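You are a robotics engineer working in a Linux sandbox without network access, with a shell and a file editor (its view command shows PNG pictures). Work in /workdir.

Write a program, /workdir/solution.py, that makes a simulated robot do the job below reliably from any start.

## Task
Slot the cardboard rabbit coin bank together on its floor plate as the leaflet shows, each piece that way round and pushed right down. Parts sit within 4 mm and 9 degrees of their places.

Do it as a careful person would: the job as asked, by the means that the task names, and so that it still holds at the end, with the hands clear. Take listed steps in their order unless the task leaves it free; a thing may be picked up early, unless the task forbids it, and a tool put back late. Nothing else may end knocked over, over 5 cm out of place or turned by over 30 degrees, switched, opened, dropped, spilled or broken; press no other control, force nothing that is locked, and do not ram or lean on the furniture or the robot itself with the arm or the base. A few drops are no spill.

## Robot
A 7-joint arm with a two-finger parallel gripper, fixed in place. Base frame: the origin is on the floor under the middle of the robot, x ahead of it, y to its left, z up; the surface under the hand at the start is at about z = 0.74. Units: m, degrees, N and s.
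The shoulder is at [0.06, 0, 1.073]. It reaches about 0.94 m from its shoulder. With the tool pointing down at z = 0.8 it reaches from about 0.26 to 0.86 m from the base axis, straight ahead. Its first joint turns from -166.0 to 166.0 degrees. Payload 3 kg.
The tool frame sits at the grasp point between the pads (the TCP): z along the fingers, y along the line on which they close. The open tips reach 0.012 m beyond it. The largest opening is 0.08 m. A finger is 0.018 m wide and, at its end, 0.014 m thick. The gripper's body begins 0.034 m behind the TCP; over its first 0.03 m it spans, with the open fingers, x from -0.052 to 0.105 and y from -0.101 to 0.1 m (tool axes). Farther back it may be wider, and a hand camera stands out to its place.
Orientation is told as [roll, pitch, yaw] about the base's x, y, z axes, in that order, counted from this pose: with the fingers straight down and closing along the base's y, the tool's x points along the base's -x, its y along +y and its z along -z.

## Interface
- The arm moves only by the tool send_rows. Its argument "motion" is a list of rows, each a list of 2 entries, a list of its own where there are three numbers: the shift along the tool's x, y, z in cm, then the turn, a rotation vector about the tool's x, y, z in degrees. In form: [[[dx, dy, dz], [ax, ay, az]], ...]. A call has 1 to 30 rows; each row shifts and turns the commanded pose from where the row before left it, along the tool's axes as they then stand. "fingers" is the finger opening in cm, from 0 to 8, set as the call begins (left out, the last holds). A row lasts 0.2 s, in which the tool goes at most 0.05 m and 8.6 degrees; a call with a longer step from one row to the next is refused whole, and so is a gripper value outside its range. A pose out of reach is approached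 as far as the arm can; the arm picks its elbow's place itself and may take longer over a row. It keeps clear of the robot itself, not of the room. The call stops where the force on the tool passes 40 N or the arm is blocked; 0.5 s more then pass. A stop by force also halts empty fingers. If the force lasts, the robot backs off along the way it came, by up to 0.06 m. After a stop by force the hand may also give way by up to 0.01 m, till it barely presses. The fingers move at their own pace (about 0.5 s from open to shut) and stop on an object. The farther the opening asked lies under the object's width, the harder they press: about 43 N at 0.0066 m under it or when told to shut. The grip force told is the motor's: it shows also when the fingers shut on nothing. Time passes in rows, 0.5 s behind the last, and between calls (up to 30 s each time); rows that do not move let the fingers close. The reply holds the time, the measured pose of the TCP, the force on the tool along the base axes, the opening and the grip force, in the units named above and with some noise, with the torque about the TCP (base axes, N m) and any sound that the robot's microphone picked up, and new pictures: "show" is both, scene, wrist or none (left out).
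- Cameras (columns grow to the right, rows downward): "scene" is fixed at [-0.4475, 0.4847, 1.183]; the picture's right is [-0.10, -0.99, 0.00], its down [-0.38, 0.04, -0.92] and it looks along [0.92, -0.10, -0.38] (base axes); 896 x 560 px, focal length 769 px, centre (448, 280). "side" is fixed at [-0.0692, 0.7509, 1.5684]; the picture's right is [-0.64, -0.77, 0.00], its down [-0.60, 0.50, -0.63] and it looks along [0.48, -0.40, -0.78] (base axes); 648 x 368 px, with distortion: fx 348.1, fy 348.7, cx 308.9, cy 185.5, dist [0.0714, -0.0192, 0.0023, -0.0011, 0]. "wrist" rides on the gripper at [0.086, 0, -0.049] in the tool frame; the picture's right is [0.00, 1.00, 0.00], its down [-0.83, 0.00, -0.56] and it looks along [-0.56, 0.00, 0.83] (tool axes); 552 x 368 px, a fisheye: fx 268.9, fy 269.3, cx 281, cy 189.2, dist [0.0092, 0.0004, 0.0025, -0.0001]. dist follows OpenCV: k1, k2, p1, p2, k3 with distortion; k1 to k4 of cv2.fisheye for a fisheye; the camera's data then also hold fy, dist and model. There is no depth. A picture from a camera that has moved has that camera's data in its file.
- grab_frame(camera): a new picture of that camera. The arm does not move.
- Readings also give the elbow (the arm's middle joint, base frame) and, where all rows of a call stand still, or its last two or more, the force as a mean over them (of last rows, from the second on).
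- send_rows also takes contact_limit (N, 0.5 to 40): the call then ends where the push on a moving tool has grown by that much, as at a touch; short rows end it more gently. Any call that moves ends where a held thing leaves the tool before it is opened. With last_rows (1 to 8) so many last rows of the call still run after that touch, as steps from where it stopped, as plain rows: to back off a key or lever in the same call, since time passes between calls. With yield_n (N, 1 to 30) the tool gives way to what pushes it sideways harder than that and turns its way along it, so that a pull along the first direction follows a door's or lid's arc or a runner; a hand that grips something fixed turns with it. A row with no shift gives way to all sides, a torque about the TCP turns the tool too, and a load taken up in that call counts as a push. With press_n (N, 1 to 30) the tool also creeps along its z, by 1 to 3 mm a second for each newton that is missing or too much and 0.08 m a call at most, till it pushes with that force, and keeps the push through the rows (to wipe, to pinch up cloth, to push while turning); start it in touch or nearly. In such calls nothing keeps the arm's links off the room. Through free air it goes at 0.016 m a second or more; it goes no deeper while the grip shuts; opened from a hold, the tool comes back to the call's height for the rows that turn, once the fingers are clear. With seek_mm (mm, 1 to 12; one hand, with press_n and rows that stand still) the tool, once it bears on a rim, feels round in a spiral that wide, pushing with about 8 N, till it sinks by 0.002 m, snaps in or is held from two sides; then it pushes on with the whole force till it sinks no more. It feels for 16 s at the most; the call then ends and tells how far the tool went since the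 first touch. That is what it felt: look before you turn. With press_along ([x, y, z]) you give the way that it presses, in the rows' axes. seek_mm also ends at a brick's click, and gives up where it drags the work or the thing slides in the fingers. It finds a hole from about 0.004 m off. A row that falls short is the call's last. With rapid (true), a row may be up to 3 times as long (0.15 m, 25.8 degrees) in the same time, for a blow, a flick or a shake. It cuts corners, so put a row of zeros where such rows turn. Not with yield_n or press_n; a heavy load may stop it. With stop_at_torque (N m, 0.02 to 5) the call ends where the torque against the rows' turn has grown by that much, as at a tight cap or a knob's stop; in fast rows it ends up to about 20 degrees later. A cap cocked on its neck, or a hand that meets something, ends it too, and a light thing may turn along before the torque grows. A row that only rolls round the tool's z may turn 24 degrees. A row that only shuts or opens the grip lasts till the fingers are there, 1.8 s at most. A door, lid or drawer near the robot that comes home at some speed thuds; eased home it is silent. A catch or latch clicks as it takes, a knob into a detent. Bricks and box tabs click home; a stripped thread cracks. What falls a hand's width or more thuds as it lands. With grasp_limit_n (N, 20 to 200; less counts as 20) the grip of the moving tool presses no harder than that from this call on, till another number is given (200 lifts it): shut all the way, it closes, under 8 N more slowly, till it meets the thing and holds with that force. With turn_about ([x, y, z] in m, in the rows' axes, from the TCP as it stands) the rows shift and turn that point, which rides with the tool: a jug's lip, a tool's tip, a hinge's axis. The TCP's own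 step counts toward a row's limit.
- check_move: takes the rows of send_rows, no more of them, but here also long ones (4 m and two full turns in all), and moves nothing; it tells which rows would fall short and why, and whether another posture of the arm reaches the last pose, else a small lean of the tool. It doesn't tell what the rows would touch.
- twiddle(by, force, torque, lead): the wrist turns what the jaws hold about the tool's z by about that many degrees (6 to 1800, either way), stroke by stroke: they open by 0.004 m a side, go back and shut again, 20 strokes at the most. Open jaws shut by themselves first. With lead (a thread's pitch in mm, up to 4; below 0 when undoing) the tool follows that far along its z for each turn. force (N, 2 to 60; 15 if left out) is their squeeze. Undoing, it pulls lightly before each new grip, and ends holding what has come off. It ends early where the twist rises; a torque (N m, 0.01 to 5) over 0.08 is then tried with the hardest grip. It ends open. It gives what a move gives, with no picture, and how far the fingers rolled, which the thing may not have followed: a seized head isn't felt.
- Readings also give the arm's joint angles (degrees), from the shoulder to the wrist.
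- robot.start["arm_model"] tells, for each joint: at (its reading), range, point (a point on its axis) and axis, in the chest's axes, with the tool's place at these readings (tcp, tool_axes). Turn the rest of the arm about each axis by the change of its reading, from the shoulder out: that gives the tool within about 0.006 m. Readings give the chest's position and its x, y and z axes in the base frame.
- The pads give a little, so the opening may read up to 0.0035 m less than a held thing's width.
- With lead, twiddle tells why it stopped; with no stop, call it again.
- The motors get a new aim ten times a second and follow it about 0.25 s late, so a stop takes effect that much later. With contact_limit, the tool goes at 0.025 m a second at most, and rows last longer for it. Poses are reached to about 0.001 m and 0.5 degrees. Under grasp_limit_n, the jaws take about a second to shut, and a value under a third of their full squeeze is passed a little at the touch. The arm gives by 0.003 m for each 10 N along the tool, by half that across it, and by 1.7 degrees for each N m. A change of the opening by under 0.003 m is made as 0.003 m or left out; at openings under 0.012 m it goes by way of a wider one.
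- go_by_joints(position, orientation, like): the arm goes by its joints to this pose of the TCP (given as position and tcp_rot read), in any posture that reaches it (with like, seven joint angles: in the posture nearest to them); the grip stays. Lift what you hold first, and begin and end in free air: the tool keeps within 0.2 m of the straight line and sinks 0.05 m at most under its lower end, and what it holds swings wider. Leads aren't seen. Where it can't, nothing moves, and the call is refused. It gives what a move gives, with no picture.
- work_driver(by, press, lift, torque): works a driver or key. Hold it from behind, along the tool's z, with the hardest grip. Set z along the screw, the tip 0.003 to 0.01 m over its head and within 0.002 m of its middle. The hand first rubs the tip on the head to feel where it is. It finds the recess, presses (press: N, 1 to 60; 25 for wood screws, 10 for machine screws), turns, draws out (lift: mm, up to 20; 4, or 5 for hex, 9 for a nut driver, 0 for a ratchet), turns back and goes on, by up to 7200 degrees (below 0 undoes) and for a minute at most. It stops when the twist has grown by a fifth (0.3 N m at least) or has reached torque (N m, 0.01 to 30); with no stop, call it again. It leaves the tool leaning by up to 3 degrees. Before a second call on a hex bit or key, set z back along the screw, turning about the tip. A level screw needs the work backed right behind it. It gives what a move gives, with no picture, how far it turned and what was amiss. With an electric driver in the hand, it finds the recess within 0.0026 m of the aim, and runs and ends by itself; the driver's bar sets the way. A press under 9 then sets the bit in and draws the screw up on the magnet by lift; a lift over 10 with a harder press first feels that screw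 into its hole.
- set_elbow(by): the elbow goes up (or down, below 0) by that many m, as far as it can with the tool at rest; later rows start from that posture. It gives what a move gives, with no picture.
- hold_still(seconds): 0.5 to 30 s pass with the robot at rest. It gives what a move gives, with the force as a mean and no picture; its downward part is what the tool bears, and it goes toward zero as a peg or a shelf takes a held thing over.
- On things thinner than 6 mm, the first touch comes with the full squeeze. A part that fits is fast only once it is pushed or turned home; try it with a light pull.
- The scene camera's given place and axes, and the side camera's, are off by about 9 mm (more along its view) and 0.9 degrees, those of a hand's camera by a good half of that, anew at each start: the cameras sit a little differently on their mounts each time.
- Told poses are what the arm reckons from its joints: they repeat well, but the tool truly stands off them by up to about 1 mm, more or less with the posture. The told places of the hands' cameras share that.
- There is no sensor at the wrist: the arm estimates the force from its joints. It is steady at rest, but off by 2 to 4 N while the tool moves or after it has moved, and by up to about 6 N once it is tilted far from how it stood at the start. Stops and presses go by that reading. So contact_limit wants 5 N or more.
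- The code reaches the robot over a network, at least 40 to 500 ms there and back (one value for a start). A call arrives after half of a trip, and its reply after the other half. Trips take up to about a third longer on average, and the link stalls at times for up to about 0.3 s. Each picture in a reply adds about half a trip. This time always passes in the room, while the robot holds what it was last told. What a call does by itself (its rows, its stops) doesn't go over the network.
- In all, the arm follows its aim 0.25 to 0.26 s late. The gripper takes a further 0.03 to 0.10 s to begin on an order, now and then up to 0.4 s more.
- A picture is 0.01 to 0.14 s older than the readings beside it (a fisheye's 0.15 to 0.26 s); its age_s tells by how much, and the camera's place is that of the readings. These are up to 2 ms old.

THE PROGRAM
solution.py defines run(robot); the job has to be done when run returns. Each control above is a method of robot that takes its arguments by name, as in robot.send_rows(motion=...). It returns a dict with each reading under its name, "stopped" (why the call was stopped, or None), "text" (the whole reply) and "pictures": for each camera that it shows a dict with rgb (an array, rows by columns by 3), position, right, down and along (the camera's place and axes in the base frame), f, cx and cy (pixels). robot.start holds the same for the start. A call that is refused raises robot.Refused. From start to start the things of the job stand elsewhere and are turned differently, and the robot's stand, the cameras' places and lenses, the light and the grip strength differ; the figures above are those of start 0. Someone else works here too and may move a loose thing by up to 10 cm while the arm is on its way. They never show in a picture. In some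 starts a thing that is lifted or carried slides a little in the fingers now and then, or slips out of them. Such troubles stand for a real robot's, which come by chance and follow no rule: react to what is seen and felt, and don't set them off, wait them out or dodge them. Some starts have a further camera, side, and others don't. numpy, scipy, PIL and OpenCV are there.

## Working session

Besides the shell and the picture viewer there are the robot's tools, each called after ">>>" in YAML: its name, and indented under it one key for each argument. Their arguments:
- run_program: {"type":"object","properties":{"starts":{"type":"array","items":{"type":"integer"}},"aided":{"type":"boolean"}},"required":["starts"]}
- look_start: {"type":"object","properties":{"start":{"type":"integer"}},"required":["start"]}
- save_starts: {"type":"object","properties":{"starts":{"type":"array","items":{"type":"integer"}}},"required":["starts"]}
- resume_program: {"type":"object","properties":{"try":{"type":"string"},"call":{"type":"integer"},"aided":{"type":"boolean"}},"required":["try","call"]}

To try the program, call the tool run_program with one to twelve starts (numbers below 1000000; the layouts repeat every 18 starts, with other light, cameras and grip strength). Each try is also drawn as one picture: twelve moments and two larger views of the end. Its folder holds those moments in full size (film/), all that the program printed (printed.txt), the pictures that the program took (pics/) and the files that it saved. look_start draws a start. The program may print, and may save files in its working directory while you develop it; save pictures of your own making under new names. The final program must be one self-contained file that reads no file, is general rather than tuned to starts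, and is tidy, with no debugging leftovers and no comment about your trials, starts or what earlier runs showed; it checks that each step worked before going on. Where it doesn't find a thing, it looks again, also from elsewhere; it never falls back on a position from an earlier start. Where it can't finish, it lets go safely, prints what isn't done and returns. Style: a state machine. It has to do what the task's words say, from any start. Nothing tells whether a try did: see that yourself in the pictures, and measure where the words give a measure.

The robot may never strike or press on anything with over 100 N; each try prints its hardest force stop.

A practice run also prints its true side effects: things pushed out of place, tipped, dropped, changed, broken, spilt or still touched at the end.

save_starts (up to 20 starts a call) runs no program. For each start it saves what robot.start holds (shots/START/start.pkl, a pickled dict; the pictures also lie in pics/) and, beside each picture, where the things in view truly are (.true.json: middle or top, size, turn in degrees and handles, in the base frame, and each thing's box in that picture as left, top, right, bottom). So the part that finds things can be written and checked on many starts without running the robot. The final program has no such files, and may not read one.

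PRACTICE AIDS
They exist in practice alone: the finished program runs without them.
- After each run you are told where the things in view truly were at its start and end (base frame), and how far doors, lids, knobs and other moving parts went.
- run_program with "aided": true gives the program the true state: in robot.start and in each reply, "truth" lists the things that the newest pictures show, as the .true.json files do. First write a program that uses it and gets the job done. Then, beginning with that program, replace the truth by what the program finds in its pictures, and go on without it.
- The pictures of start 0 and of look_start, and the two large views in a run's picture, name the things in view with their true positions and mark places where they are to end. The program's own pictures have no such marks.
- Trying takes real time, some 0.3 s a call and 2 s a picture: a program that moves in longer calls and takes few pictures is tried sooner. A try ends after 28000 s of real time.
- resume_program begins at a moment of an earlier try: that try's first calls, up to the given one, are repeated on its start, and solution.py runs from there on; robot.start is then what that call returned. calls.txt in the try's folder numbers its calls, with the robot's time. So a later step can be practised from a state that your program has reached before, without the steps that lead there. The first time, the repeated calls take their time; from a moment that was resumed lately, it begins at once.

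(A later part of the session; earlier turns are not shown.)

>>> run_program:
  starts: [460,461,462,463,464,465,466,467,468,469,470,471]

```text
start 460: the program ran to its end; ended at 882 s after 268 calls; force stops 0; side effects: none; picture: runs/043_start460/film.png
truly, at the start (base frame, m): rabbit flank middle [0.376, 0.632, 0.789], turned -45.0 degrees; rabbit flank middle [0.274, 0.735, 0.789], turned -45.0 degrees; rabbit chest middle [0.634, 0.374, 0.804], turned -45.0 degrees; rabbit rump middle [0.733, 0.275, 0.797], turned -45.0 degrees; hind foot middle [0.221, 0.448, 0.763], turned -45.0 degrees; hind foot middle [0.15, 0.519, 0.763], turned -45.0 degrees; rabbit tail middle [0.277, 0.505, 0.771], turned -45.0 degrees; front paw middle [0.447, 0.222, 0.768], turned -45.0 degrees; front paw middle [0.511, 0.158, 0.768], turned -45.0 degrees; rabbit carrot middle [0.185, 0.597, 0.763], turned -45.0 degrees; rabbit muzzle middle [0.323, 0.572, 0.788], turned -45.0 degrees; rabbit face middle [0.235, 0.66, 0.783], turned -45.0 degrees; whisker piece middle [0.595, 0.187, 0.765], turned -45.0 degrees; rabbit ear middle [0.578, 0.318, 0.793], turned -45.0 degrees; rabbit ear middle [0.638, 0.257, 0.793], turned -45.0 degrees; slotted rabbit back middle [0.507, 0.275, 0.759], turned -45.0 degrees
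truly, at the end (base frame, m): rabbit flank middle [0.471, 0.463, 0.788], turned -46.0 degrees; rabbit flank middle [0.433, 0.425, 0.788], turned -46.0 degrees; rabbit chest middle [0.421, 0.475, 0.81], turned -135.0 degrees; rabbit rump middle [0.474, 0.421, 0.803], turned -135.0 degrees; hind foot middle [0.447, 0.523, 0.769], turned -44.0 degrees; hind foot middle [0.374, 0.449, 0.769], turned -45.0 degrees; rabbit tail middle [0.486, 0.409, 0.829], turned -45.0 degrees; front paw middle [0.437, 0.512, 0.802], turned -45.0 degrees; front paw middle [0.384, 0.46, 0.802], turned -45.0 degrees; rabbit carrot middle [0.403, 0.492, 0.812], turned 45.0 degrees; rabbit muzzle middle [0.408, 0.49, 0.849], turned -46.0 degrees; rabbit face middle [0.41, 0.486, 0.87], turned -132.0 degrees; whisker piece middle [0.393, 0.505, 0.854], turned -137.0 degrees; rabbit ear middle [0.423, 0.493, 0.916], turned -42.0 degrees; rabbit ear middle [0.401, 0.469, 0.915], turned -43.0 degrees; slotted rabbit back middle [0.448, 0.449, 0.823], turned 135.0 degrees
The rabbit is put together.

start 461: the program ran to its end; ended at 832 s after 269 calls; force stops 0; side effects: none; picture: runs/043_start461/film.png
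truly, at the start (base frame, m): rabbit flank middle [0.412, 0.738, 0.789], turned -45.0 degrees; rabbit flank middle [0.309, 0.841, 0.789], turned -45.0 degrees; rabbit chest middle [0.67, 0.48, 0.804], turned -45.0 degrees; rabbit rump middle [0.769, 0.381, 0.797], turned -45.0 degrees; hind foot middle [0.256, 0.554, 0.763], turned -45.0 degrees; hind foot middle [0.185, 0.625, 0.763], turned -45.0 degrees; rabbit tail middle [0.313, 0.611, 0.771], turned -45.0 degrees; front paw middle [0.482, 0.328, 0.768], turned -45.0 degrees; front paw middle [0.546, 0.264, 0.768], turned -45.0 degrees; rabbit carrot middle [0.221, 0.703, 0.763], turned -45.0 degrees; rabbit muzzle middle [0.358, 0.678, 0.788], turned -45.0 degrees; rabbit face middle [0.27, 0.767, 0.783], turned -45.0 degrees; whisker piece middle [0.631, 0.293, 0.765], turned -45.0 degrees; rabbit ear middle [0.613, 0.424, 0.793], turned -45.0 degrees; rabbit ear middle [0.673, 0.364, 0.793], turned -45.0 degrees; slotted rabbit back middle [0.542, 0.381, 0.759], turned -45.0 degrees
truly, at the end (base frame, m): rabbit flank middle [0.504, 0.567, 0.788], turned -45.0 degrees; rabbit flank middle [0.466, 0.529, 0.788], turned -45.0 degrees; rabbit chest middle [0.454, 0.58, 0.81], turned -135.0 degrees; rabbit rump middle [0.507, 0.525, 0.803], turned -135.0 degrees; hind foot middle [0.48, 0.627, 0.769], turned -43.0 degrees; hind foot middle [0.406, 0.554, 0.769], turned -44.0 degrees; rabbit tail middle [0.518, 0.514, 0.829], turned -45.0 degrees; front paw middle [0.47, 0.616, 0.802], turned -45.0 degrees; front paw middle [0.417, 0.564, 0.802], turned -45.0 degrees; rabbit carrot middle [0.435, 0.596, 0.812], turned 45.0 degrees; rabbit muzzle middle [0.44, 0.594, 0.849], turned -45.0 degrees; rabbit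 face middle [0.442, 0.59, 0.87], turned -134.0 degrees; whisker piece middle [0.425, 0.609, 0.853], turned -135.0 degrees; rabbit ear middle [0.456, 0.597, 0.916], turned -43.0 degrees; rabbit ear middle [0.433, 0.574, 0.914], turned -45.0 degrees; slotted rabbit back middle [0.481, 0.552, 0.823], turned 134.0 degrees
The rabbit is put together.

start 462: the program ran to its end; ended at 1260 s after 384 calls; force stops 0; side effects: none; picture: runs/043_start462/film.png
truly, at the start (base frame, m): rabbit flank middle [0.412, 0.597, 0.789], turned -45.0 degrees; rabbit flank middle [0.309, 0.699, 0.789], turned -45.0 degrees; rabbit chest middle [0.67, 0.339, 0.804], turned -45.0 degrees; rabbit rump middle [0.769, 0.24, 0.797], turned -45.0 degrees; hind foot middle [0.256, 0.413, 0.763], turned -45.0 degrees; hind foot middle [0.185, 0.484, 0.763], turned -45.0 degrees; rabbit tail middle [0.313, 0.469, 0.771], turned -45.0 degrees; front paw middle [0.482, 0.187, 0.768], turned -45.0 degrees; front paw middle [0.546, 0.123, 0.768], turned -45.0 degrees; rabbit carrot middle [0.221, 0.561, 0.763], turned -45.0 degrees; rabbit muzzle middle [0.358, 0.537, 0.788], turned -45.0 degrees; rabbit face middle [0.27, 0.625, 0.783], turned -45.0 degrees; whisker piece middle [0.631, 0.151, 0.765], turned -45.0 degrees; rabbit ear middle [0.613, 0.282, 0.793], turned -45.0 degrees; rabbit ear middle [0.673, 0.222, 0.793], turned -45.0 degrees; slotted rabbit back middle [0.542, 0.24, 0.759], turned -45.0 degrees
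truly, at the end (base frame, m): rabbit flank middle [0.506, 0.428, 0.788], turned -46.0 degrees; rabbit flank middle [0.468, 0.39, 0.788], turned -46.0 degrees; rabbit chest middle [0.456, 0.44, 0.81], turned -135.0 degrees; rabbit rump middle [0.509, 0.386, 0.803], turned -135.0 degrees; hind foot middle [0.481, 0.487, 0.769], turned -44.0 degrees; hind foot middle [0.408, 0.414, 0.769], turned -44.0 degrees; rabbit tail middle [0.52, 0.374, 0.829], turned -45.0 degrees; front paw middle [0.471, 0.477, 0.802], turned -45.0 degrees; front paw middle [0.419, 0.425, 0.802], turned -45.0 degrees; rabbit carrot middle [0.437, 0.456, 0.812], turned 45.0 degrees; rabbit muzzle middle [0.442, 0.454, 0.849], turned -46.0 degrees; rabbit face middle [0.445, 0.45, 0.87], turned -133.0 degrees; whisker piece middle [0.427, 0.469, 0.854], turned -136.0 degrees; rabbit ear middle [0.458, 0.457, 0.916], turned -43.0 degrees; rabbit ear middle [0.436, 0.434, 0.915], turned -44.0 degrees; slotted rabbit back middle [0.483, 0.413, 0.773], turned 134.0 degrees
verify, tail: not seen in its place
verify, tail: not seen in its place
verify, tail: not seen in its place
verify, tail: not seen in its place
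The rabbit is put together.

start 463: the program ran to its end; ended at 758 s after 243 calls; force stops 0; side effects: none; picture: runs/043_start463/film.png
truly, at the start (base frame, m): rabbit flank middle [0.376, 0.632, 0.789], turned -45.0 degrees; rabbit flank middle [0.274, 0.735, 0.789], turned -45.0 degrees; rabbit chest middle [0.634, 0.374, 0.804], turned -45.0 degrees; rabbit rump middle [0.733, 0.275, 0.797], turned -45.0 degrees; hind foot middle [0.221, 0.448, 0.763], turned -45.0 degrees; hind foot middle [0.15, 0.519, 0.763], turned -45.0 degrees; rabbit tail middle [0.277, 0.505, 0.771], turned -45.0 degrees; front paw middle [0.447, 0.222, 0.768], turned -45.0 degrees; front paw middle [0.511, 0.158, 0.768], turned -45.0 degrees; rabbit carrot middle [0.185, 0.597, 0.763], turned -45.0 degrees; rabbit muzzle middle [0.323, 0.572, 0.788], turned -45.0 degrees; rabbit face middle [0.235, 0.66, 0.783], turned -45.0 degrees; whisker piece middle [0.595, 0.187, 0.765], turned -45.0 degrees; rabbit ear middle [0.578, 0.318, 0.793], turned -45.0 degrees; rabbit ear middle [0.638, 0.257, 0.793], turned -45.0 degrees; slotted rabbit back middle [0.507, 0.275, 0.759], turned -45.0 degrees
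truly, at the end (base frame, m): rabbit flank middle [0.471, 0.463, 0.788], turned -45.0 degrees; rabbit flank middle [0.432, 0.425, 0.788], turned -45.0 degrees; rabbit chest middle [0.42, 0.475, 0.81], turned -135.0 degrees; rabbit rump middle [0.474, 0.421, 0.803], turned -135.0 degrees; hind foot middle [0.446, 0.522, 0.769], turned -45.0 degrees; hind foot middle [0.373, 0.449, 0.769], turned -45.0 degrees; rabbit tail middle [0.485, 0.41, 0.829], turned -45.0 degrees; front paw middle [0.436, 0.512, 0.802], turned -45.0 degrees; front paw middle [0.383, 0.46, 0.802], turned -45.0 degrees; rabbit carrot middle [0.402, 0.491, 0.812], turned 45.0 degrees; rabbit muzzle middle [0.407, 0.49, 0.849], turned -48.0 degrees; rabbit face middle [0.41, 0.486, 0.87], turned -137.0 degrees; whisker piece middle [0.393, 0.506, 0.854], turned -139.0 degrees; rabbit ear middle [0.425, 0.493, 0.916], turned -44.0 degrees; rabbit ear middle [0.401, 0.471, 0.915], turned -45.0 degrees; slotted rabbit back middle [0.447, 0.448, 0.823], turned 135.0 degrees
The rabbit is put together.

start 464: the program ran to its end; ended at 778 s after 252 calls; force stops 0; side effects: none; picture: runs/043_start464/film.png
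truly, at the start (base frame, m): rabbit flank middle [0.447, 0.632, 0.789], turned -45.0 degrees; rabbit flank middle [0.344, 0.735, 0.789], turned -45.0 degrees; rabbit chest middle [0.705, 0.374, 0.804], turned -45.0 degrees; rabbit rump middle [0.804, 0.275, 0.797], turned -45.0 degrees; hind foot middle [0.291, 0.448, 0.763], turned -45.0 degrees; hind foot middle [0.221, 0.519, 0.763], turned -45.0 degrees; rabbit tail middle [0.348, 0.505, 0.771], turned -45.0 degrees; front paw middle [0.518, 0.222, 0.768], turned -45.0 degrees; front paw middle [0.581, 0.158, 0.768], turned -45.0 degrees; rabbit carrot middle [0.256, 0.597, 0.763], turned -45.0 degrees; rabbit muzzle middle [0.394, 0.572, 0.788], turned -45.0 degrees; rabbit face middle [0.305, 0.66, 0.783], turned -45.0 degrees; whisker piece middle [0.666, 0.187, 0.765], turned -45.0 degrees; rabbit ear middle [0.648, 0.318, 0.793], turned -45.0 degrees; rabbit ear middle [0.708, 0.257, 0.793], turned -45.0 degrees; slotted rabbit back middle [0.578, 0.275, 0.759], turned -45.0 degrees
truly, at the end (base frame, m): rabbit flank middle [0.542, 0.464, 0.788], turned -45.0 degrees; rabbit flank middle [0.504, 0.425, 0.788], turned -45.0 degrees; rabbit chest middle [0.492, 0.476, 0.81], turned -135.0 degrees; rabbit rump middle [0.545, 0.422, 0.803], turned -135.0 degrees; hind foot middle [0.517, 0.523, 0.769], turned -43.0 degrees; hind foot middle [0.444, 0.45, 0.769], turned -44.0 degrees; rabbit tail middle [0.557, 0.41, 0.829], turned -45.0 degrees; front paw middle [0.507, 0.512, 0.802], turned -45.0 degrees; front paw middle [0.455, 0.46, 0.802], turned -45.0 degrees; rabbit carrot middle [0.473, 0.492, 0.812], turned 45.0 degrees; rabbit muzzle middle [0.478, 0.49, 0.849], turned -47.0 degrees; rabbit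 face middle [0.481, 0.486, 0.87], turned -134.0 degrees; whisker piece middle [0.464, 0.505, 0.854], turned -137.0 degrees; rabbit ear middle [0.494, 0.493, 0.916], turned -44.0 degrees; rabbit ear middle [0.472, 0.469, 0.915], turned -44.0 degrees; slotted rabbit back middle [0.519, 0.449, 0.823], turned 135.0 degrees
The rabbit is put together.

start 465: the program ran to its end; ended at 993 s after 323 calls; force stops 0; side effects: none; picture: runs/043_start465/film.png
truly, at the start (base frame, m): rabbit flank middle [0.482, 0.667, 0.789], turned -45.0 degrees; rabbit flank middle [0.38, 0.77, 0.789], turned -45.0 degrees; rabbit chest middle [0.74, 0.409, 0.804], turned -45.0 degrees; rabbit rump middle [0.839, 0.31, 0.797], turned -45.0 degrees; hind foot middle [0.327, 0.484, 0.763], turned -45.0 degrees; hind foot middle [0.256, 0.554, 0.763], turned -45.0 degrees; rabbit tail middle [0.383, 0.54, 0.771], turned -45.0 degrees; front paw middle [0.553, 0.257, 0.768], turned -45.0 degrees; front paw middle [0.617, 0.194, 0.768], turned -45.0 degrees; rabbit carrot middle [0.291, 0.632, 0.763], turned -45.0 degrees; rabbit muzzle middle [0.429, 0.608, 0.788], turned -45.0 degrees; rabbit face middle [0.341, 0.696, 0.783], turned -45.0 degrees; whisker piece middle [0.701, 0.222, 0.765], turned -45.0 degrees; rabbit ear middle [0.684, 0.353, 0.793], turned -45.0 degrees; rabbit ear middle [0.744, 0.293, 0.793], turned -45.0 degrees; slotted rabbit back middle [0.613, 0.31, 0.759], turned -45.0 degrees
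truly, at the end (base frame, m): rabbit flank middle [0.576, 0.496, 0.788], turned -45.0 degrees; rabbit flank middle [0.537, 0.458, 0.788], turned -45.0 degrees; rabbit chest middle [0.525, 0.508, 0.81], turned -135.0 degrees; rabbit rump middle [0.579, 0.454, 0.803], turned -135.0 degrees; hind foot middle [0.551, 0.555, 0.769], turned -43.0 degrees; hind foot middle [0.478, 0.482, 0.769], turned -45.0 degrees; rabbit tail middle [0.59, 0.443, 0.829], turned -45.0 degrees; front paw middle [0.54, 0.545, 0.802], turned -45.0 degrees; front paw middle [0.488, 0.493, 0.802], turned -45.0 degrees; rabbit carrot middle [0.507, 0.525, 0.812], turned 45.0 degrees; rabbit muzzle middle [0.511, 0.523, 0.849], turned -45.0 degrees; rabbit face middle [0.514, 0.519, 0.87], turned -133.0 degrees; whisker piece middle [0.496, 0.537, 0.853], turned -135.0 degrees; rabbit ear middle [0.526, 0.525, 0.916], turned -43.0 degrees; rabbit ear middle [0.505, 0.502, 0.914], turned -44.0 degrees; slotted rabbit back middle [0.552, 0.481, 0.823], turned 135.0 degrees
verify, tail: not seen in its place
verify, tail: not seen in its place
The rabbit is put together.

start 466: the program ran to its end; ended at 764 s after 246 calls; force stops 0; side effects: none; picture: runs/043_start466/film.png
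truly, at the start (base frame, m): rabbit flank middle [0.376, 0.703, 0.789], turned -45.0 degrees; rabbit flank middle [0.274, 0.805, 0.789], turned -45.0 degrees; rabbit chest middle [0.634, 0.445, 0.804], turned -45.0 degrees; rabbit rump middle [0.733, 0.346, 0.797], turned -45.0 degrees; hind foot middle [0.221, 0.519, 0.763], turned -45.0 degrees; hind foot middle [0.15, 0.59, 0.763], turned -45.0 degrees; rabbit tail middle [0.277, 0.575, 0.771], turned -45.0 degrees; front paw middle [0.447, 0.293, 0.768], turned -45.0 degrees; front paw middle [0.511, 0.229, 0.768], turned -45.0 degrees; rabbit carrot middle [0.185, 0.667, 0.763], turned -45.0 degrees; rabbit muzzle middle [0.323, 0.643, 0.788], turned -45.0 degrees; rabbit face middle [0.235, 0.731, 0.783], turned -45.0 degrees; whisker piece middle [0.595, 0.257, 0.765], turned -45.0 degrees; rabbit ear middle [0.578, 0.388, 0.793], turned -45.0 degrees; rabbit ear middle [0.638, 0.328, 0.793], turned -45.0 degrees; slotted rabbit back middle [0.507, 0.346, 0.759], turned -45.0 degrees
truly, at the end (base frame, m): rabbit flank middle [0.471, 0.534, 0.788], turned -45.0 degrees; rabbit flank middle [0.433, 0.496, 0.788], turned -45.0 degrees; rabbit chest middle [0.421, 0.546, 0.81], turned -135.0 degrees; rabbit rump middle [0.475, 0.492, 0.803], turned -135.0 degrees; hind foot middle [0.447, 0.593, 0.769], turned -44.0 degrees; hind foot middle [0.374, 0.52, 0.769], turned -45.0 degrees; rabbit tail middle [0.486, 0.481, 0.829], turned -45.0 degrees; front paw middle [0.437, 0.583, 0.802], turned -45.0 degrees; front paw middle [0.384, 0.531, 0.802], turned -45.0 degrees; rabbit carrot middle [0.403, 0.563, 0.812], turned 45.0 degrees; rabbit muzzle middle [0.408, 0.56, 0.849], turned -45.0 degrees;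 rabbit face middle [0.41, 0.557, 0.87], turned -133.0 degrees; whisker piece middle [0.392, 0.575, 0.854], turned -136.0 degrees; rabbit ear middle [0.424, 0.564, 0.916], turned -39.0 degrees; rabbit ear middle [0.402, 0.54, 0.915], turned -45.0 degrees; slotted rabbit back middle [0.448, 0.519, 0.823], turned 135.0 degrees
The rabbit is put together.

start 467: the program ran to its end; ended at 832 s after 259 calls; force stops 0; side effects: none; picture: runs/043_start467/film.png
truly, at the start (base frame, m): rabbit flank middle [0.482, 0.667, 0.789], turned -45.0 degrees; rabbit flank middle [0.38, 0.77, 0.789], turned -45.0 degrees; rabbit chest middle [0.74, 0.409, 0.804], turned -45.0 degrees; rabbit rump middle [0.839, 0.31, 0.797], turned -45.0 degrees; hind foot middle [0.327, 0.484, 0.763], turned -45.0 degrees; hind foot middle [0.256, 0.554, 0.763], turned -45.0 degrees; rabbit tail middle [0.383, 0.54, 0.771], turned -45.0 degrees; front paw middle [0.553, 0.257, 0.768], turned -45.0 degrees; front paw middle [0.617, 0.194, 0.768], turned -45.0 degrees; rabbit carrot middle [0.291, 0.632, 0.763], turned -45.0 degrees; rabbit muzzle middle [0.429, 0.608, 0.788], turned -45.0 degrees; rabbit face middle [0.341, 0.696, 0.783], turned -45.0 degrees; whisker piece middle [0.701, 0.222, 0.765], turned -45.0 degrees; rabbit ear middle [0.684, 0.353, 0.793], turned -45.0 degrees; rabbit ear middle [0.744, 0.293, 0.793], turned -45.0 degrees; slotted rabbit back middle [0.613, 0.31, 0.759], turned -45.0 degrees
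truly, at the end (base frame, m): rabbit flank middle [0.577, 0.497, 0.788], turned -47.0 degrees; rabbit flank middle [0.538, 0.459, 0.788], turned -47.0 degrees; rabbit chest middle [0.528, 0.51, 0.81], turned -136.0 degrees; rabbit rump middle [0.58, 0.455, 0.803], turned -136.0 degrees; hind foot middle [0.554, 0.556, 0.769], turned -41.0 degrees; hind foot middle [0.479, 0.485, 0.769], turned -45.0 degrees; rabbit tail middle [0.591, 0.443, 0.83], turned -46.0 degrees; front paw middle [0.544, 0.547, 0.802], turned -46.0 degrees; front paw middle [0.491, 0.496, 0.802], turned -46.0 degrees; rabbit carrot middle [0.51, 0.527, 0.812], turned 44.0 degrees; rabbit muzzle middle [0.514, 0.525, 0.849], turned -46.0 degrees; rabbit face middle [0.516, 0.521, 0.87], turned -135.0 degrees; whisker piece middle [0.499, 0.54, 0.853], turned -137.0 degrees; rabbit ear middle [0.531, 0.528, 0.916], turned -45.0 degrees; rabbit ear middle [0.508, 0.505, 0.915], turned -46.0 degrees; slotted rabbit back middle [0.554, 0.482, 0.823], turned 134.0 degrees
The rabbit is put together.

start 468: the program ran to its end; ended at 843 s after 264 calls; force stops 1, the hardest at 40 N; side effects: none; picture: runs/043_start468/film.png
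truly, at the start (base frame, m): rabbit flank middle [0.341, 0.597, 0.789], turned -45.0 degrees; rabbit flank middle [0.238, 0.699, 0.789], turned -45.0 degrees; rabbit chest middle [0.599, 0.339, 0.804], turned -45.0 degrees; rabbit rump middle [0.698, 0.24, 0.797], turned -45.0 degrees; hind foot middle [0.185, 0.413, 0.763], turned -45.0 degrees; hind foot middle [0.115, 0.484, 0.763], turned -45.0 degrees; rabbit tail middle [0.242, 0.469, 0.771], turned -45.0 degrees; front paw middle [0.412, 0.187, 0.768], turned -45.0 degrees; front paw middle [0.475, 0.123, 0.768], turned -45.0 degrees; rabbit carrot middle [0.15, 0.561, 0.763], turned -45.0 degrees; rabbit muzzle middle [0.288, 0.537, 0.788], turned -45.0 degrees; rabbit face middle [0.199, 0.625, 0.783], turned -45.0 degrees; whisker piece middle [0.56, 0.151, 0.765], turned -45.0 degrees; rabbit ear middle [0.542, 0.282, 0.793], turned -45.0 degrees; rabbit ear middle [0.602, 0.222, 0.793], turned -45.0 degrees; slotted rabbit back middle [0.472, 0.24, 0.759], turned -45.0 degrees
truly, at the end (base frame, m): rabbit flank middle [0.435, 0.427, 0.788], turned -45.0 degrees; rabbit flank middle [0.397, 0.389, 0.788], turned -45.0 degrees; rabbit chest middle [0.385, 0.439, 0.81], turned -135.0 degrees; rabbit rump middle [0.438, 0.385, 0.803], turned -135.0 degrees; hind foot middle [0.411, 0.487, 0.769], turned -45.0 degrees; hind foot middle [0.337, 0.414, 0.769], turned -46.0 degrees; rabbit tail middle [0.45, 0.374, 0.829], turned -45.0 degrees; front paw middle [0.4, 0.476, 0.802], turned -45.0 degrees; front paw middle [0.348, 0.424, 0.802], turned -45.0 degrees; rabbit carrot middle [0.367, 0.456, 0.812], turned 45.0 degrees; rabbit muzzle middle [0.372, 0.454, 0.849], turned -48.0 degrees; rabbit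 face middle [0.374, 0.45, 0.87], turned -135.0 degrees; whisker piece middle [0.358, 0.47, 0.854], turned -138.0 degrees; rabbit ear middle [0.389, 0.457, 0.916], turned -44.0 degrees; rabbit ear middle [0.366, 0.435, 0.915], turned -45.0 degrees; slotted rabbit back middle [0.412, 0.412, 0.823], turned 135.0 degrees
The rabbit is put together.

start 469: the program ran to its end; ended at 993 s after 293 calls; force stops 0; side effects: none; picture: runs/043_start469/film.png
truly, at the start (base frame, m): rabbit flank middle [0.412, 0.667, 0.789], turned -45.0 degrees; rabbit flank middle [0.309, 0.77, 0.789], turned -45.0 degrees; rabbit chest middle [0.67, 0.409, 0.804], turned -45.0 degrees; rabbit rump middle [0.769, 0.31, 0.797], turned -45.0 degrees; hind foot middle [0.256, 0.484, 0.763], turned -45.0 degrees; hind foot middle [0.185, 0.554, 0.763], turned -45.0 degrees; rabbit tail middle [0.313, 0.54, 0.771], turned -45.0 degrees; front paw middle [0.482, 0.257, 0.768], turned -45.0 degrees; front paw middle [0.546, 0.194, 0.768], turned -45.0 degrees; rabbit carrot middle [0.221, 0.632, 0.763], turned -45.0 degrees; rabbit muzzle middle [0.358, 0.608, 0.788], turned -45.0 degrees; rabbit face middle [0.27, 0.696, 0.783], turned -45.0 degrees; whisker piece middle [0.631, 0.222, 0.765], turned -45.0 degrees; rabbit ear middle [0.613, 0.353, 0.793], turned -45.0 degrees; rabbit ear middle [0.673, 0.293, 0.793], turned -45.0 degrees; slotted rabbit back middle [0.542, 0.31, 0.759], turned -45.0 degrees
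truly, at the end (base frame, m): rabbit flank middle [0.507, 0.499, 0.788], turned -45.0 degrees; rabbit flank middle [0.468, 0.46, 0.788], turned -45.0 degrees; rabbit chest middle [0.456, 0.511, 0.81], turned -135.0 degrees; rabbit rump middle [0.51, 0.457, 0.803], turned -135.0 degrees; hind foot middle [0.483, 0.558, 0.769], turned -45.0 degrees; hind foot middle [0.409, 0.485, 0.769], turned -46.0 degrees; rabbit tail middle [0.521, 0.445, 0.829], turned -45.0 degrees; front paw middle [0.472, 0.548, 0.802], turned -45.0 degrees; front paw middle [0.419, 0.495, 0.802], turned -45.0 degrees; rabbit carrot middle [0.438, 0.527, 0.812], turned 45.0 degrees; rabbit muzzle middle [0.442, 0.525, 0.849], turned -44.0 degrees; rabbit face middle [0.445, 0.521, 0.87], turned -135.0 degrees; whisker piece middle [0.427, 0.539, 0.853], turned -134.0 degrees; rabbit ear middle [0.459, 0.529, 0.916], turned -43.0 degrees; rabbit ear middle [0.436, 0.505, 0.915], turned -45.0 degrees; slotted rabbit back middle [0.483, 0.484, 0.823], turned 135.0 degrees
verify, back: not seen in its place
The rabbit is put together.

start 470: the program ran to its end; ended at 885 s after 261 calls; force stops 0; side effects: none; picture: runs/043_start470/film.png
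truly, at the start (base frame, m): rabbit flank middle [0.412, 0.597, 0.789], turned -45.0 degrees; rabbit flank middle [0.309, 0.699, 0.789], turned -45.0 degrees; rabbit chest middle [0.67, 0.339, 0.804], turned -45.0 degrees; rabbit rump middle [0.769, 0.24, 0.797], turned -45.0 degrees; hind foot middle [0.256, 0.413, 0.763], turned -45.0 degrees; hind foot middle [0.185, 0.484, 0.763], turned -45.0 degrees; rabbit tail middle [0.313, 0.469, 0.771], turned -45.0 degrees; front paw middle [0.482, 0.187, 0.768], turned -45.0 degrees; front paw middle [0.546, 0.123, 0.768], turned -45.0 degrees; rabbit carrot middle [0.221, 0.561, 0.763], turned -45.0 degrees; rabbit muzzle middle [0.358, 0.537, 0.788], turned -45.0 degrees; rabbit face middle [0.27, 0.625, 0.783], turned -45.0 degrees; whisker piece middle [0.631, 0.151, 0.765], turned -45.0 degrees; rabbit ear middle [0.613, 0.282, 0.793], turned -45.0 degrees; rabbit ear middle [0.673, 0.222, 0.793], turned -45.0 degrees; slotted rabbit back middle [0.542, 0.24, 0.759], turned -45.0 degrees
truly, at the end (base frame, m): rabbit flank middle [0.506, 0.427, 0.788], turned -45.0 degrees; rabbit flank middle [0.468, 0.389, 0.788], turned -45.0 degrees; rabbit chest middle [0.456, 0.44, 0.81], turned -135.0 degrees; rabbit rump middle [0.51, 0.385, 0.803], turned -135.0 degrees; hind foot middle [0.482, 0.487, 0.769], turned -44.0 degrees; hind foot middle [0.408, 0.414, 0.769], turned -44.0 degrees; rabbit tail middle [0.521, 0.374, 0.829], turned -45.0 degrees; front paw middle [0.472, 0.476, 0.802], turned -45.0 degrees; front paw middle [0.419, 0.424, 0.802], turned -45.0 degrees; rabbit carrot middle [0.438, 0.456, 0.812], turned 45.0 degrees; rabbit muzzle middle [0.442, 0.454, 0.849], turned -45.0 degrees; rabbit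 face middle [0.445, 0.45, 0.87], turned -132.0 degrees; whisker piece middle [0.427, 0.468, 0.854], turned -137.0 degrees; rabbit ear middle [0.458, 0.458, 0.916], turned -42.0 degrees; rabbit ear middle [0.436, 0.434, 0.915], turned -45.0 degrees; slotted rabbit back middle [0.482, 0.412, 0.823], turned 135.0 degrees
The rabbit is put together.

start 471: the program ran to its end; ended at 791 s after 257 calls; force stops 0; side effects: none; picture: runs/043_start471/film.png
truly, at the start (base frame, m): rabbit flank middle [0.341, 0.597, 0.789], turned -45.0 degrees; rabbit flank middle [0.238, 0.699, 0.789], turned -45.0 degrees; rabbit chest middle [0.599, 0.339, 0.804], turned -45.0 degrees; rabbit rump middle [0.698, 0.24, 0.797], turned -45.0 degrees; hind foot middle [0.185, 0.413, 0.763], turned -45.0 degrees; hind foot middle [0.115, 0.484, 0.763], turned -45.0 degrees; rabbit tail middle [0.242, 0.469, 0.771], turned -45.0 degrees; front paw middle [0.412, 0.187, 0.768], turned -45.0 degrees; front paw middle [0.475, 0.123, 0.768], turned -45.0 degrees; rabbit carrot middle [0.15, 0.561, 0.763], turned -45.0 degrees; rabbit muzzle middle [0.288, 0.537, 0.788], turned -45.0 degrees; rabbit face middle [0.199, 0.625, 0.783], turned -45.0 degrees; whisker piece middle [0.56, 0.151, 0.765], turned -45.0 degrees; rabbit ear middle [0.542, 0.282, 0.793], turned -45.0 degrees; rabbit ear middle [0.602, 0.222, 0.793], turned -45.0 degrees; slotted rabbit back middle [0.472, 0.24, 0.759], turned -45.0 degrees
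truly, at the end (base frame, m): rabbit flank middle [0.436, 0.428, 0.788], turned -45.0 degrees; rabbit flank middle [0.397, 0.389, 0.788], turned -45.0 degrees; rabbit chest middle [0.385, 0.439, 0.81], turned -135.0 degrees; rabbit rump middle [0.439, 0.386, 0.803], turned -135.0 degrees; hind foot middle [0.411, 0.487, 0.769], turned -45.0 degrees; hind foot middle [0.338, 0.413, 0.769], turned -46.0 degrees; rabbit tail middle [0.451, 0.374, 0.829], turned -45.0 degrees; front paw middle [0.4, 0.476, 0.802], turned -45.0 degrees; front paw middle [0.348, 0.424, 0.802], turned -45.0 degrees; rabbit carrot middle [0.367, 0.456, 0.812], turned 45.0 degrees; rabbit muzzle middle [0.372, 0.454, 0.849], turned -47.0 degrees; rabbit face middle [0.374, 0.45, 0.87], turned -134.0 degrees; whisker piece middle [0.357, 0.469, 0.854], turned -138.0 degrees; rabbit ear middle [0.389, 0.458, 0.915], turned -44.0 degrees; rabbit ear middle [0.366, 0.435, 0.915], turned -45.0 degrees; slotted rabbit back middle [0.412, 0.413, 0.823], turned 135.0 degrees
The rabbit is put together.
```

```bash
cd /workdir; ls runs/043_start462/film; ls runs/043_start462/pics | grep png | tail -70 | tr '\n' ' '; tail -150 runs/043_start462/calls.txt | awk '{printf "%s:%s:%s ", $1,$2,$4}'
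```

```text
00_0s.png
01_48s.png
02_116s.png
03_166s.png
04_239s.png
05_350s.png
06_443s.png
07_632s.png
08_833s.png
09_1038s.png
10_1148s.png
11_1260s.png
284_wrist.png 285_wrist.png 288_wrist.png 289_wrist.png 293_wrist.png 294_wrist.png 299_wrist.png 300_wrist.png 301_wrist.png 302_wrist.png 305_wrist.png 306_wrist.png 313_wrist.png 314_wrist.png 315_wrist.png 316_wrist.png 319_wrist.png 320_wrist.png 326_wrist.png 328_wrist.png 329_wrist.png 330_wrist.png 333_wrist.png 334_wrist.png 339_wrist.png 342_wrist.png 343_wrist.png 345_wrist.png 346_wrist.png 349_wrist.png 350_wrist.png 356_wrist.png 358_wrist.png 361_wrist.png 362_wrist.png 365_wrist.png 366_wrist.png 372_wrist.png 373_wrist.png 374_wrist.png 375_wrist.png 378_wrist.png 380_wrist.png 386_wrist.png 387_wrist.png 388_wrist.png 389_wrist.png 392_wrist.png 393_wrist.png 394_scene.png 395_scene.png 396_wrist.png 397_wrist.png 403_wrist.png 404_wrist.png 405_wrist.png 406_wrist.png 409_wrist.png 410_wrist.png 411_scene.png 412_scene.png 413_wrist.png 414_wrist.png 423_wrist.png 424_wrist.png 425_wrist.png 426_wrist.png 427_wrist.png 428_wrist.png 429_wrist.png 235:779.2:send_rows 236:784.1:send_rows 237:790.5:send_rows 238:792.0:send_rows 239:798.7:send_rows 240:805.7:send_rows 241:806.7:send_rows 242:808.0:send_rows 243:810.0:send_rows 244:815.5:send_rows 245:817.9:send_rows 246:819.4:send_rows 247:821.8:go_by_joints 248:825.3:send_rows 249:829.7:send_rows 250:831.5:send_rows 251:832.7:send_rows 252:834.1:send_rows 253:839.1:send_rows 254:846.3:send_rows 255:847.3:send_rows 256:848.5:send_rows 257:850.5:send_rows 258:855.4:send_rows 259:857.8:send_rows 260:861.3:send_rows 261:866.0:send_rows 262:868.4:send_rows 263:869.6:send_rows 264:871.0:send_rows 265:875.8:send_rows 266:882.7:send_rows 267:884.3:send_rows 268:885.4:send_rows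 269:886.9:send_rows 270:888.9:send_rows 271:893.3:send_rows 272:895.7:send_rows 273:899.8:send_rows 274:904.4:send_rows 275:906.8:send_rows 276:908.0:send_rows 277:909.4:send_rows 278:914.4:send_rows 279:921.4:send_rows 280:923.0:send_rows 281:924.0:send_rows 282:925.2:send_rows 283:927.3:send_rows 284:931.7:send_rows 285:934.1:send_rows 286:937.8:send_rows 287:943.0:send_rows 288:944.8:send_rows 289:946.0:send_rows 290:947.4:send_rows 291:953.4:send_rows 292:959.0:send_rows 293:960.0:send_rows 294:961.2:send_rows 295:963.2:send_rows 296:967.9:send_rows 297:970.8:send_rows 298:972.4:send_rows 299:978.5:send_rows 300:984.2:send_rows 301:988.8:send_rows 302:993.8:send_rows 303:996.6:send_rows 304:997.8:send_rows 305:999.2:send_rows 306:1002.9:send_rows 307:1009.9:send_rows 308:1013.5:send_rows 309:1014.5:send_rows 310:1016.0:send_rows 311:1018.0:send_rows 312:1022.4:send_rows 313:1029.4:send_rows 314:1030.4:send_rows 315:1038.0:send_rows 316:1039.3:send_rows 317:1044.0:send_rows 318:1046.8:send_rows 319:1048.0:send_rows 320:1049.4:send_rows 321:1055.4:send_rows 322:1062.4:send_rows 323:1065.6:send_rows 324:1066.6:send_rows 325:1067.8:send_rows 326:1069.8:send_rows 327:1074.2:send_rows 328:1080.5:send_rows 329:1085.7:send_rows 330:1088.4:send_rows 331:1090.4:send_rows 332:1092.0:send_rows 333:1093.4:send_rows 334:1099.4:send_rows 335:1106.5:send_rows 336:1108.5:send_rows 337:1109.5:send_rows 338:1110.7:send_rows 339:1112.7:send_rows 340:1115.5:send_rows 341:1118.1:send_rows 342:1122.0:send_rows 343:1126.8:send_rows 344:1129.2:send_rows 345:1130.4:send_rows 346:1131.8:send_rows 347:1136.4:send_rows 348:1141.3:send_rows 349:1147.7:send_rows 350:1149.3:send_rows 351:1155.3:send_rows 352:1162.3:send_rows 353:1164.0:send_rows 354:1165.0:send_rows 355:1166.5:send_rows 356:1168.5:send_rows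 357:1172.8:send_rows 358:1175.2:send_rows 359:1179.4:send_rows 360:1183.7:send_rows 361:1186.1:send_rows 362:1187.3:send_rows 363:1188.7:send_rows 364:1194.2:send_rows 365:1199.8:send_rows 366:1206.1:send_rows 367:1207.7:send_rows 368:1214.5:send_rows 369:1221.7:send_rows 370:1222.8:send_rows 371:1224.6:send_rows 372:1225.8:send_rows 373:1228.1:send_rows 374:1229.1:send_rows 375:1230.3:send_rows 376:1232.3:send_rows 377:1236.8:send_rows 378:1239.2:send_rows 379:1244.3:send_rows 380:1247.5:send_rows 381:1250.7:send_rows 382:1253.8:send_rows 383:1257.0:send_rows 384:1259.7:send_rows 
```

View /workdir/runs/043_start462/film.png

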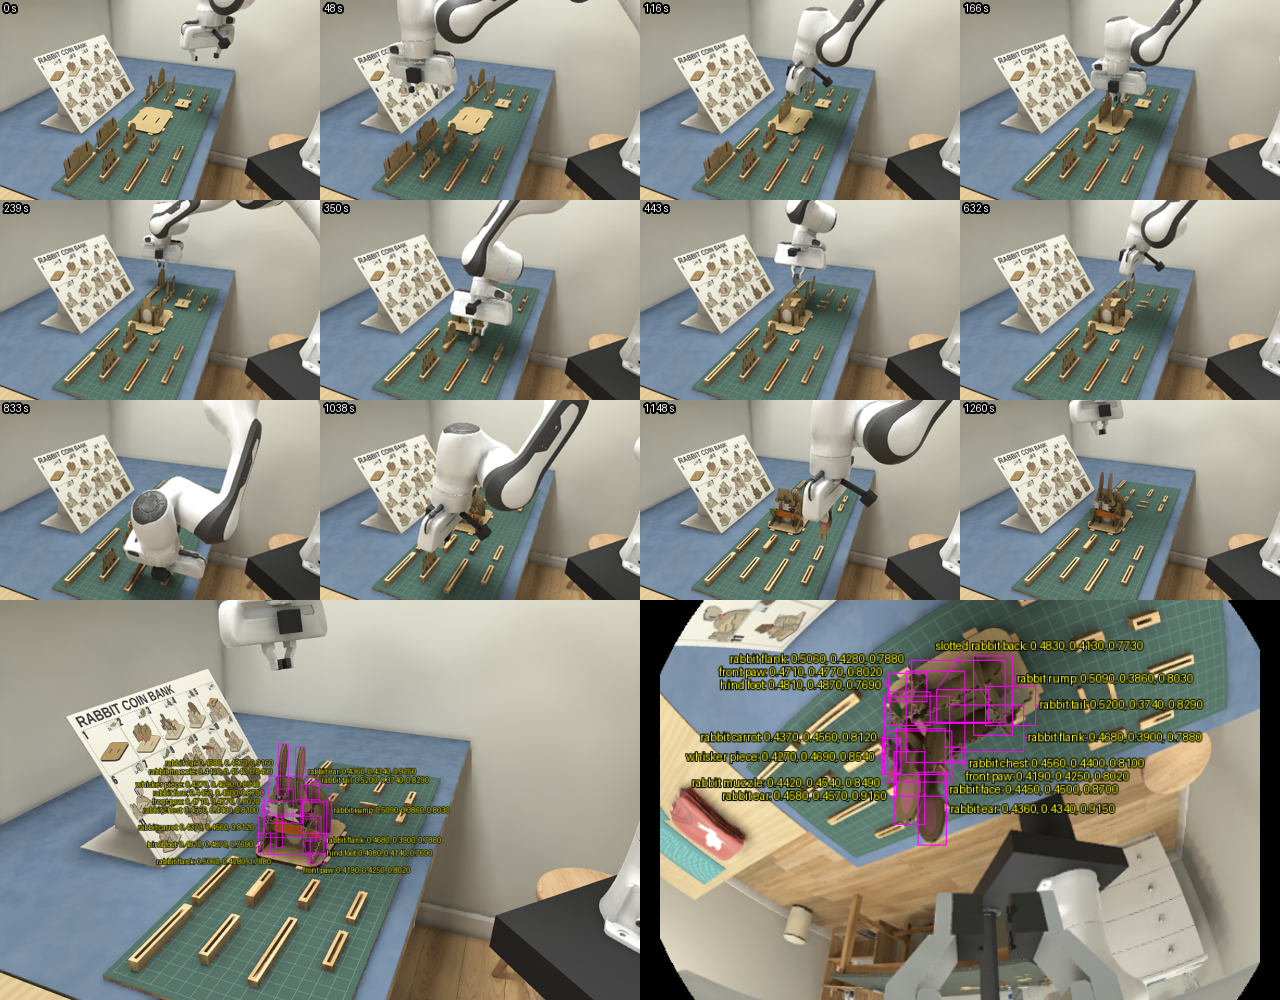

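```bash
cd /workdir; sed -n 1543,1806p solution.py
```

```text
    def choose(self):
        self.piece = next((piece for piece in self.pieces if not piece.seated), None)
        self.setbacks = self.grasps = self.drags = 0
        self.lost = False
        if self.piece is None:
            return self.push_back
        self.resume = self.miss
        self.mind_elbow()
        return self.miss if self.piece.pose is None else self.inspect

    def inspect(self):
        """Takes a close look at the piece in its holder."""
        piece = self.piece
        views = self.look_from(self.eyes_on(piece, 1), fingers=wide(piece.kind.grips[0]) / 10)
        pose, share = fit_outline(views, piece.kind, piece.pose, LYING if piece.kind is BACK else STANDING,
                                  self.bodies(piece))
        if share < 0.25:
            raise Surprise("not where it was")
        piece.pose = pose
        return self.plan

    def fits(self, world, margin, pose, grip):
        """Whether the open hand can come to a grip on the piece at a pose, and rise from there."""
        tool, opening = pose @ grip.pose, wide(grip)
        way = [shift(z=up) @ tool @ shift(z=-back) for back, up in ((0, 0), (40, 0), (0, 25), (15, 0), (40, 40))]
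        return (tilt(tool) < MOST_TILT and lowest(tool, opening) > 0.3
                and all(clearance(stop, opening, world) > margin for stop in way) and self.room(*way[:2]) > 1)

    def ease(self, pose, grip):
        return min(8, self.room(shift(z=60) @ pose @ grip.pose, pose @ grip.pose, self.piece.seat @ grip.pose))

    def plan(self):
        """Picks a grip that leads to the seat, or else one with which the piece can be stood aside."""
        piece, kind = self.piece, self.piece.kind
        self.grasps += 1
        if self.grasps > MOST_GRASPS:
            return self.push_back
        world = cloud(self.bodies(piece))
        usual = [option for option in takes(kind, piece.pose, kind.grips) if self.fits(world, -1, *option)]
        if usual:
            piece.pose, self.grip = max(usual, key=lambda option: self.ease(*option))
            self.aside = None
            return self.grasp
        ways, poses = regrips(piece), twins(kind, piece.pose)

        @cache
        def take(twin, index):
            options = takes(kind, poses[twin], [ways.grips[index]])
            return next((option for option in options if self.fits(world, 1, *option)), None)

        for twin, stance, index in islice((way for way in ways.ways_from(poses) if take(*way[::2])), 60):
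            grip = ways.grips[index]
            self.aside = self.free_place(grip, stance, world) if stance else None
            if self.aside is not None or not stance and self.fits(world, 1, piece.seat, grip):
                piece.pose, self.grip = take(twin, index)
                ways.distrust(grip, stance)
                return self.grasp
        return self.drag if self.drags < MOST_DRAGS and ways.lifts_flat else self.push_back

    def free_place(self, grip, stance, world):
        """Where on the board a grip can leave the piece in a stance for the next one to take it, or None."""
        kind, ways = self.piece.kind, regrips(self.piece)
        pose, onward = ways.stances[stance], ways.grips_for(stance)
        short = shift(z=max(1.5 - lowest(pose @ grip.pose, wide(grip)), 0))
        tall = KDTree(world[world[:, 2] > PROP_HEIGHT + 1])
        radius = norm(apply(pose, kind.rim)[:, :2], axis=1).max()
        spots, margin = (props(self.fixtures), 1) if propped(pose) else (bare_spots(radius, world), 4)
        for place in (spot @ pose for spot in spots):
            if (tall.query(apply(place, kind.rim))[0].min() > 6 and self.fits(world, margin, short @ place, grip)
                    and any(self.fits(world, margin, *option) for option in takes(kind, place, onward))):
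                return short @ place
        return None

    def grasp(self):
        piece, grip = self.piece, self.grip
        self.mind_elbow()
        tool, self.taken = piece.pose @ grip.pose, piece.pose
        between = apply(inv(grip.pose), piece.kind.rim)
        above = tool @ shift(z=min(between[abs(between[:, 0]) < 20, 2].min() - 20, -20))
        self.look(*self.way_to(above), fingers=wide(grip) / 10)
        for _ in range(3):
            self.go((tool, 5), contact_limit=10)
            if tilt(tool) > 15 and abs(piece.pose[2, 1]) > 0.98:
                self.feel((shift(z=-4) @ tool, CREEP), contact_limit=6)
            if not self.feel(fingers=0, grasp_limit_n=SQUEEZE if grip.span == CARD else PINCH):
                break
            self.go(fingers=wide(grip) / 10)
        self.grip = Grip(grip.pose, grip.span)
        off = untwist(inv(self.here) @ tool)
        self.hold = twist(off * (1, 0, 1, 0, 1, 0)) @ inv(grip.pose)
        if not self.holding:
            self.go(fingers=min(self.arm.opening + 12, 80) / 10)
            raise Surprise("not in the fingers")
        self.held, self.measures = self.picture(), 0
        return self.carry if self.aside is None else self.stand_aside

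    def place(self):
        """The piece's seat as the pieces that it slots into really stand."""
        piece, planned, real = self.piece, [], []
        for other in self.pieces:
            if other.name in piece.into:
                foot = apply(other.seat, apply(inv(other.seat), piece.seat[:3, 3]) * (1, 0, 1))
                joint = [foot, foot + (0, 0, piece.kind.entry)]
                planned += list(apply(inv(piece.seat), joint))
                real += list(apply(other.pose @ inv(other.seat), joint))
        six = solve(lambda six: (apply(piece.seat @ twist(six), planned) - real).ravel(), np.zeros(6), 20, rounds=2)
        return piece.seat @ twist(six)

    def carry_to(self, pose):
        """Lifts the piece out of where it is, takes it to a pose and looks at it there."""
        lifted = shift(z=25) @ self.aim
        goal = pose @ inv(self.hold)
        clear = self.clear_height(self.aim, goal)
        view = self.look((lifted, SLOW), (raised(lifted, clear), FAST), (raised(goal, clear), FAST), (goal, 25))
        if not self.holding:
            raise Surprise("it left the fingers")
        view.pose = self.camera @ self.mount
        return view

    def carry(self):
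        """Takes the piece over its seat and checks that it has not moved in the fingers."""
        kind = self.piece.kind
        view = self.carry_to(displaced(self.place(), kind.way[0]))
        if self.measures >= MOST_MEASURES:
            return self.insert
        if self.grip.span != CARD:
            return self.reseat(*find_pinched(view, kind, self.hold), 3) or self.insert
        alike = likeness(self.held, view, kind, self.hold)
        return self.measure if alike < (0.25 if self.measures else 0.7) else self.insert

    def reseat(self, hold, share, least):
        """Takes on a measured hold if the piece has moved by more than the least, and then gives the next state."""
        piece = self.piece
        if share < 0.35:
            raise Surprise("not seen in the fingers")
        if apart(piece.kind, hold, self.hold) < least:
            return None
        self.hold, self.grip = hold, Grip(inv(hold), self.grip.span)
        self.measures += self.grip.span != CARD
        reaches = self.fits(cloud(self.bodies(piece)), -3, shift(z=piece.kind.drop) @ piece.seat, self.grip)
        return self.carry if reaches else self.recover

    def showing(self):
        """Two tool poses, half a turn apart, in which the fixed camera sees the held piece against the bare board."""
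        view, options = self.scene, []
        view.pose = inv(self.board) @ view.told
        cover = view.cover(self.bodies(self.piece))
        ball = np.array(list(product(range(-45, 46, 15), range(-45, 46, 15), range(-75, 1, 15))))
        for x, y in product(range(-350, 351, 50), range(-200, 0, 45)):
            spot = shift(x, y) @ upright(0)
            for height in self.clear_height(spot, spot) + np.array([10, 50]):
                away, points = (x, y, height) - view.pose[:3, 3], ball + (x, y, height)
                pixels = view.project(points)
                flaw = sample(cover, pixels).mean() + 0.5 * (~view.against_board(points)).mean() + norm(away) / 2000
                bearing = np.degrees(np.arctan2(away[1], away[0]))
                options += [(flaw, [shift(x, y, height) @ upright(bearing + askew + half) for half in (0, 180)])
                            for askew in (70, 110) if view.shows(pixels).all()]
        options.sort(key=lambda option: option[0])
        return next((tools for _, tools in options if self.room(*tools) > 8), [])

    def measure(self):
        """Shows the piece to the fixed camera from both sides, to find how it now sits in the fingers."""
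        piece, views, covers = self.piece, [], []
        self.measures += 1
        for tool in self.showing():
            view = self.scene_picture(*([(tool, FAST)] if views else self.way_to(tool)))
            covers.append(view.cover(self.bodies(piece)))
            view.pose, view.board_warmth = inv(self.arm.pose) @ view.told, self.scene.board_warmth
            views.append(view)
        if not views:
            raise Surprise("no place to show it")
        self.held, blocked, self.blocked = self.picture(), self.blocked, False
        return self.reseat(*find_hold(views, covers, piece.kind, self.hold), 0 if blocked else 3) or self.carry

    def insert(self):
        """Feels the piece down, a little aside where it is blocked."""
        kind, place = self.piece.kind, self.place()
        if kind.way[1:]:
            self.go(*[(displaced(place, six) @ inv(self.hold), 4) for six in kind.way[1:]], contact_limit=14)
        tool = place @ inv(self.hold)
        up = place[:3, abs(place[2, :3]).argmax()]
        up = up * np.sign(up[2])
        along = unit(np.cross(tool[:3, 1], up))
        for x, y in PROBES:
            aside = x * along + y * np.cross(up, along)
            if x or y:
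                self.go((shift(*up * 3) @ self.aim, SLOW), (shift(*aside + up * (self.felt + 3)) @ tool, SLOW))
            self.feel((shift(*aside + up * (kind.drop or -2.5)) @ tool, CREEP), contact_limit=8)
            self.felt = (self.here - tool)[:3, 3] @ up
            if not self.holding:
                raise Surprise("it left the fingers")
            if self.felt < kind.slotted:
                return self.release
        if kind is BACK and self.felt < 20:
            return self.release
        if self.measures >= MOST_MEASURES or self.grip.span != CARD:
            raise Surprise("blocked")
        self.blocked = True
        self.go((shift(*up * kind.entry) @ self.aim, SLOW))
        return self.measure

    def let_go(self, pose, away, opening):
        """Opens the fingers and draws them off the piece, which is left at a pose."""
        self.go(fingers=opening / 10)
        self.piece.pose, self.hold = pose, None
        self.go((away, SLOW))

    def release(self):
        piece = self.piece
        place = piece.seat if piece.into[0] in ("muzzle", "face") else self.place()
        self.go((shift(z=max(piece.kind.drop, self.felt)) @ place @ inv(self.hold), SLOW))
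        if self.grip.span == CARD:
            self.let_go(place, shift(z=45) @ self.aim, CARD + 4.5)
        else:
            self.let_go(place, self.aim @ shift(z=-45), 80 if self.grip.span > 55 else wide(self.grip))
        return self.press if piece.kind.drop else self.verify

    def press(self):
        """Pushes down, with shut fingertips, a piece that the hand could not take all the way."""
        piece = self.piece
        top = piece.kind.rim[abs(piece.kind.rim[:, 0]) < 2, 2].max()
        touch = shift(*apply(piece.pose, (0, 0, top))) @ turn(y=-15) @ upright(0) @ from_tip(0)
        self.look(*self.way_to(touch @ shift(z=-15)), fingers=0)
        self.feel((shift(z=-5) @ touch, CREEP), contact_limit=8)
        self.go((touch @ shift(z=-25), SLOW))
        return self.verify

    def at_home(self, pose):
        off = untwist(pose @ inv(self.piece.seat))
        way = middle(self.piece.kind, pose) - middle(self.piece.kind, self.piece.seat)
        return way[2] < 2 and norm(way) < 4 and norm(off[3:]) < 8

    def verify(self):
        """Looks whether the piece is right down, and how the pieces that will bear others stand."""
        piece = self.piece
        views = self.look_from(self.eyes_on(piece, 2))
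        guesses = [nearest_twin(piece.kind, piece.pose, piece.seat)] + [shift(z=up) @ self.place() for up in (0, 4, 8)]
        fits = [fit_outline(views, piece.kind, guess, SEATED, self.bodies(piece)) for guess in guesses]
        pose, share = max(fits, key=lambda fit: fit[1] + 0.1 * self.at_home(fit[0]))
        if share < 0.3 or not self.at_home(pose):
            raise Surprise("not seen in its place")
        piece.seated, piece.pose = True, self.place()
        for other in self.pieces:
            if other.seated and other.kind in (PAW, MUZZLE, FACE):
                pose, share = fit_outline(views, other.kind, other.pose, SEATED, self.bodies(other))
                if share > 0.5:
                    other.pose = pose
        return self.review if self.lost else self.choose

    def review(self):
        """Looks all round the rabbit for a piece that has come off since it was set."""
        self.resume = self.review
        self.mind_elbow()
        views = self.look_from(self.eyes_round(np.array([0, 0, 70]), 160, 140)[::2])
        for piece in self.pieces[1:]:
            if piece.seated and not piece.doubted:
                piece.doubted = fit_outline(views, piece.kind, piece.pose, SEATED, self.bodies(piece))[1] < 0.2
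                if piece.doubted:
                    self.piece, self.resume, self.lost, piece.seated = piece, self.miss, True, False
                    return self.verify
        return self.choose if self.piece else self.leave

    # ------------------------------------------------------------ setbacks
```

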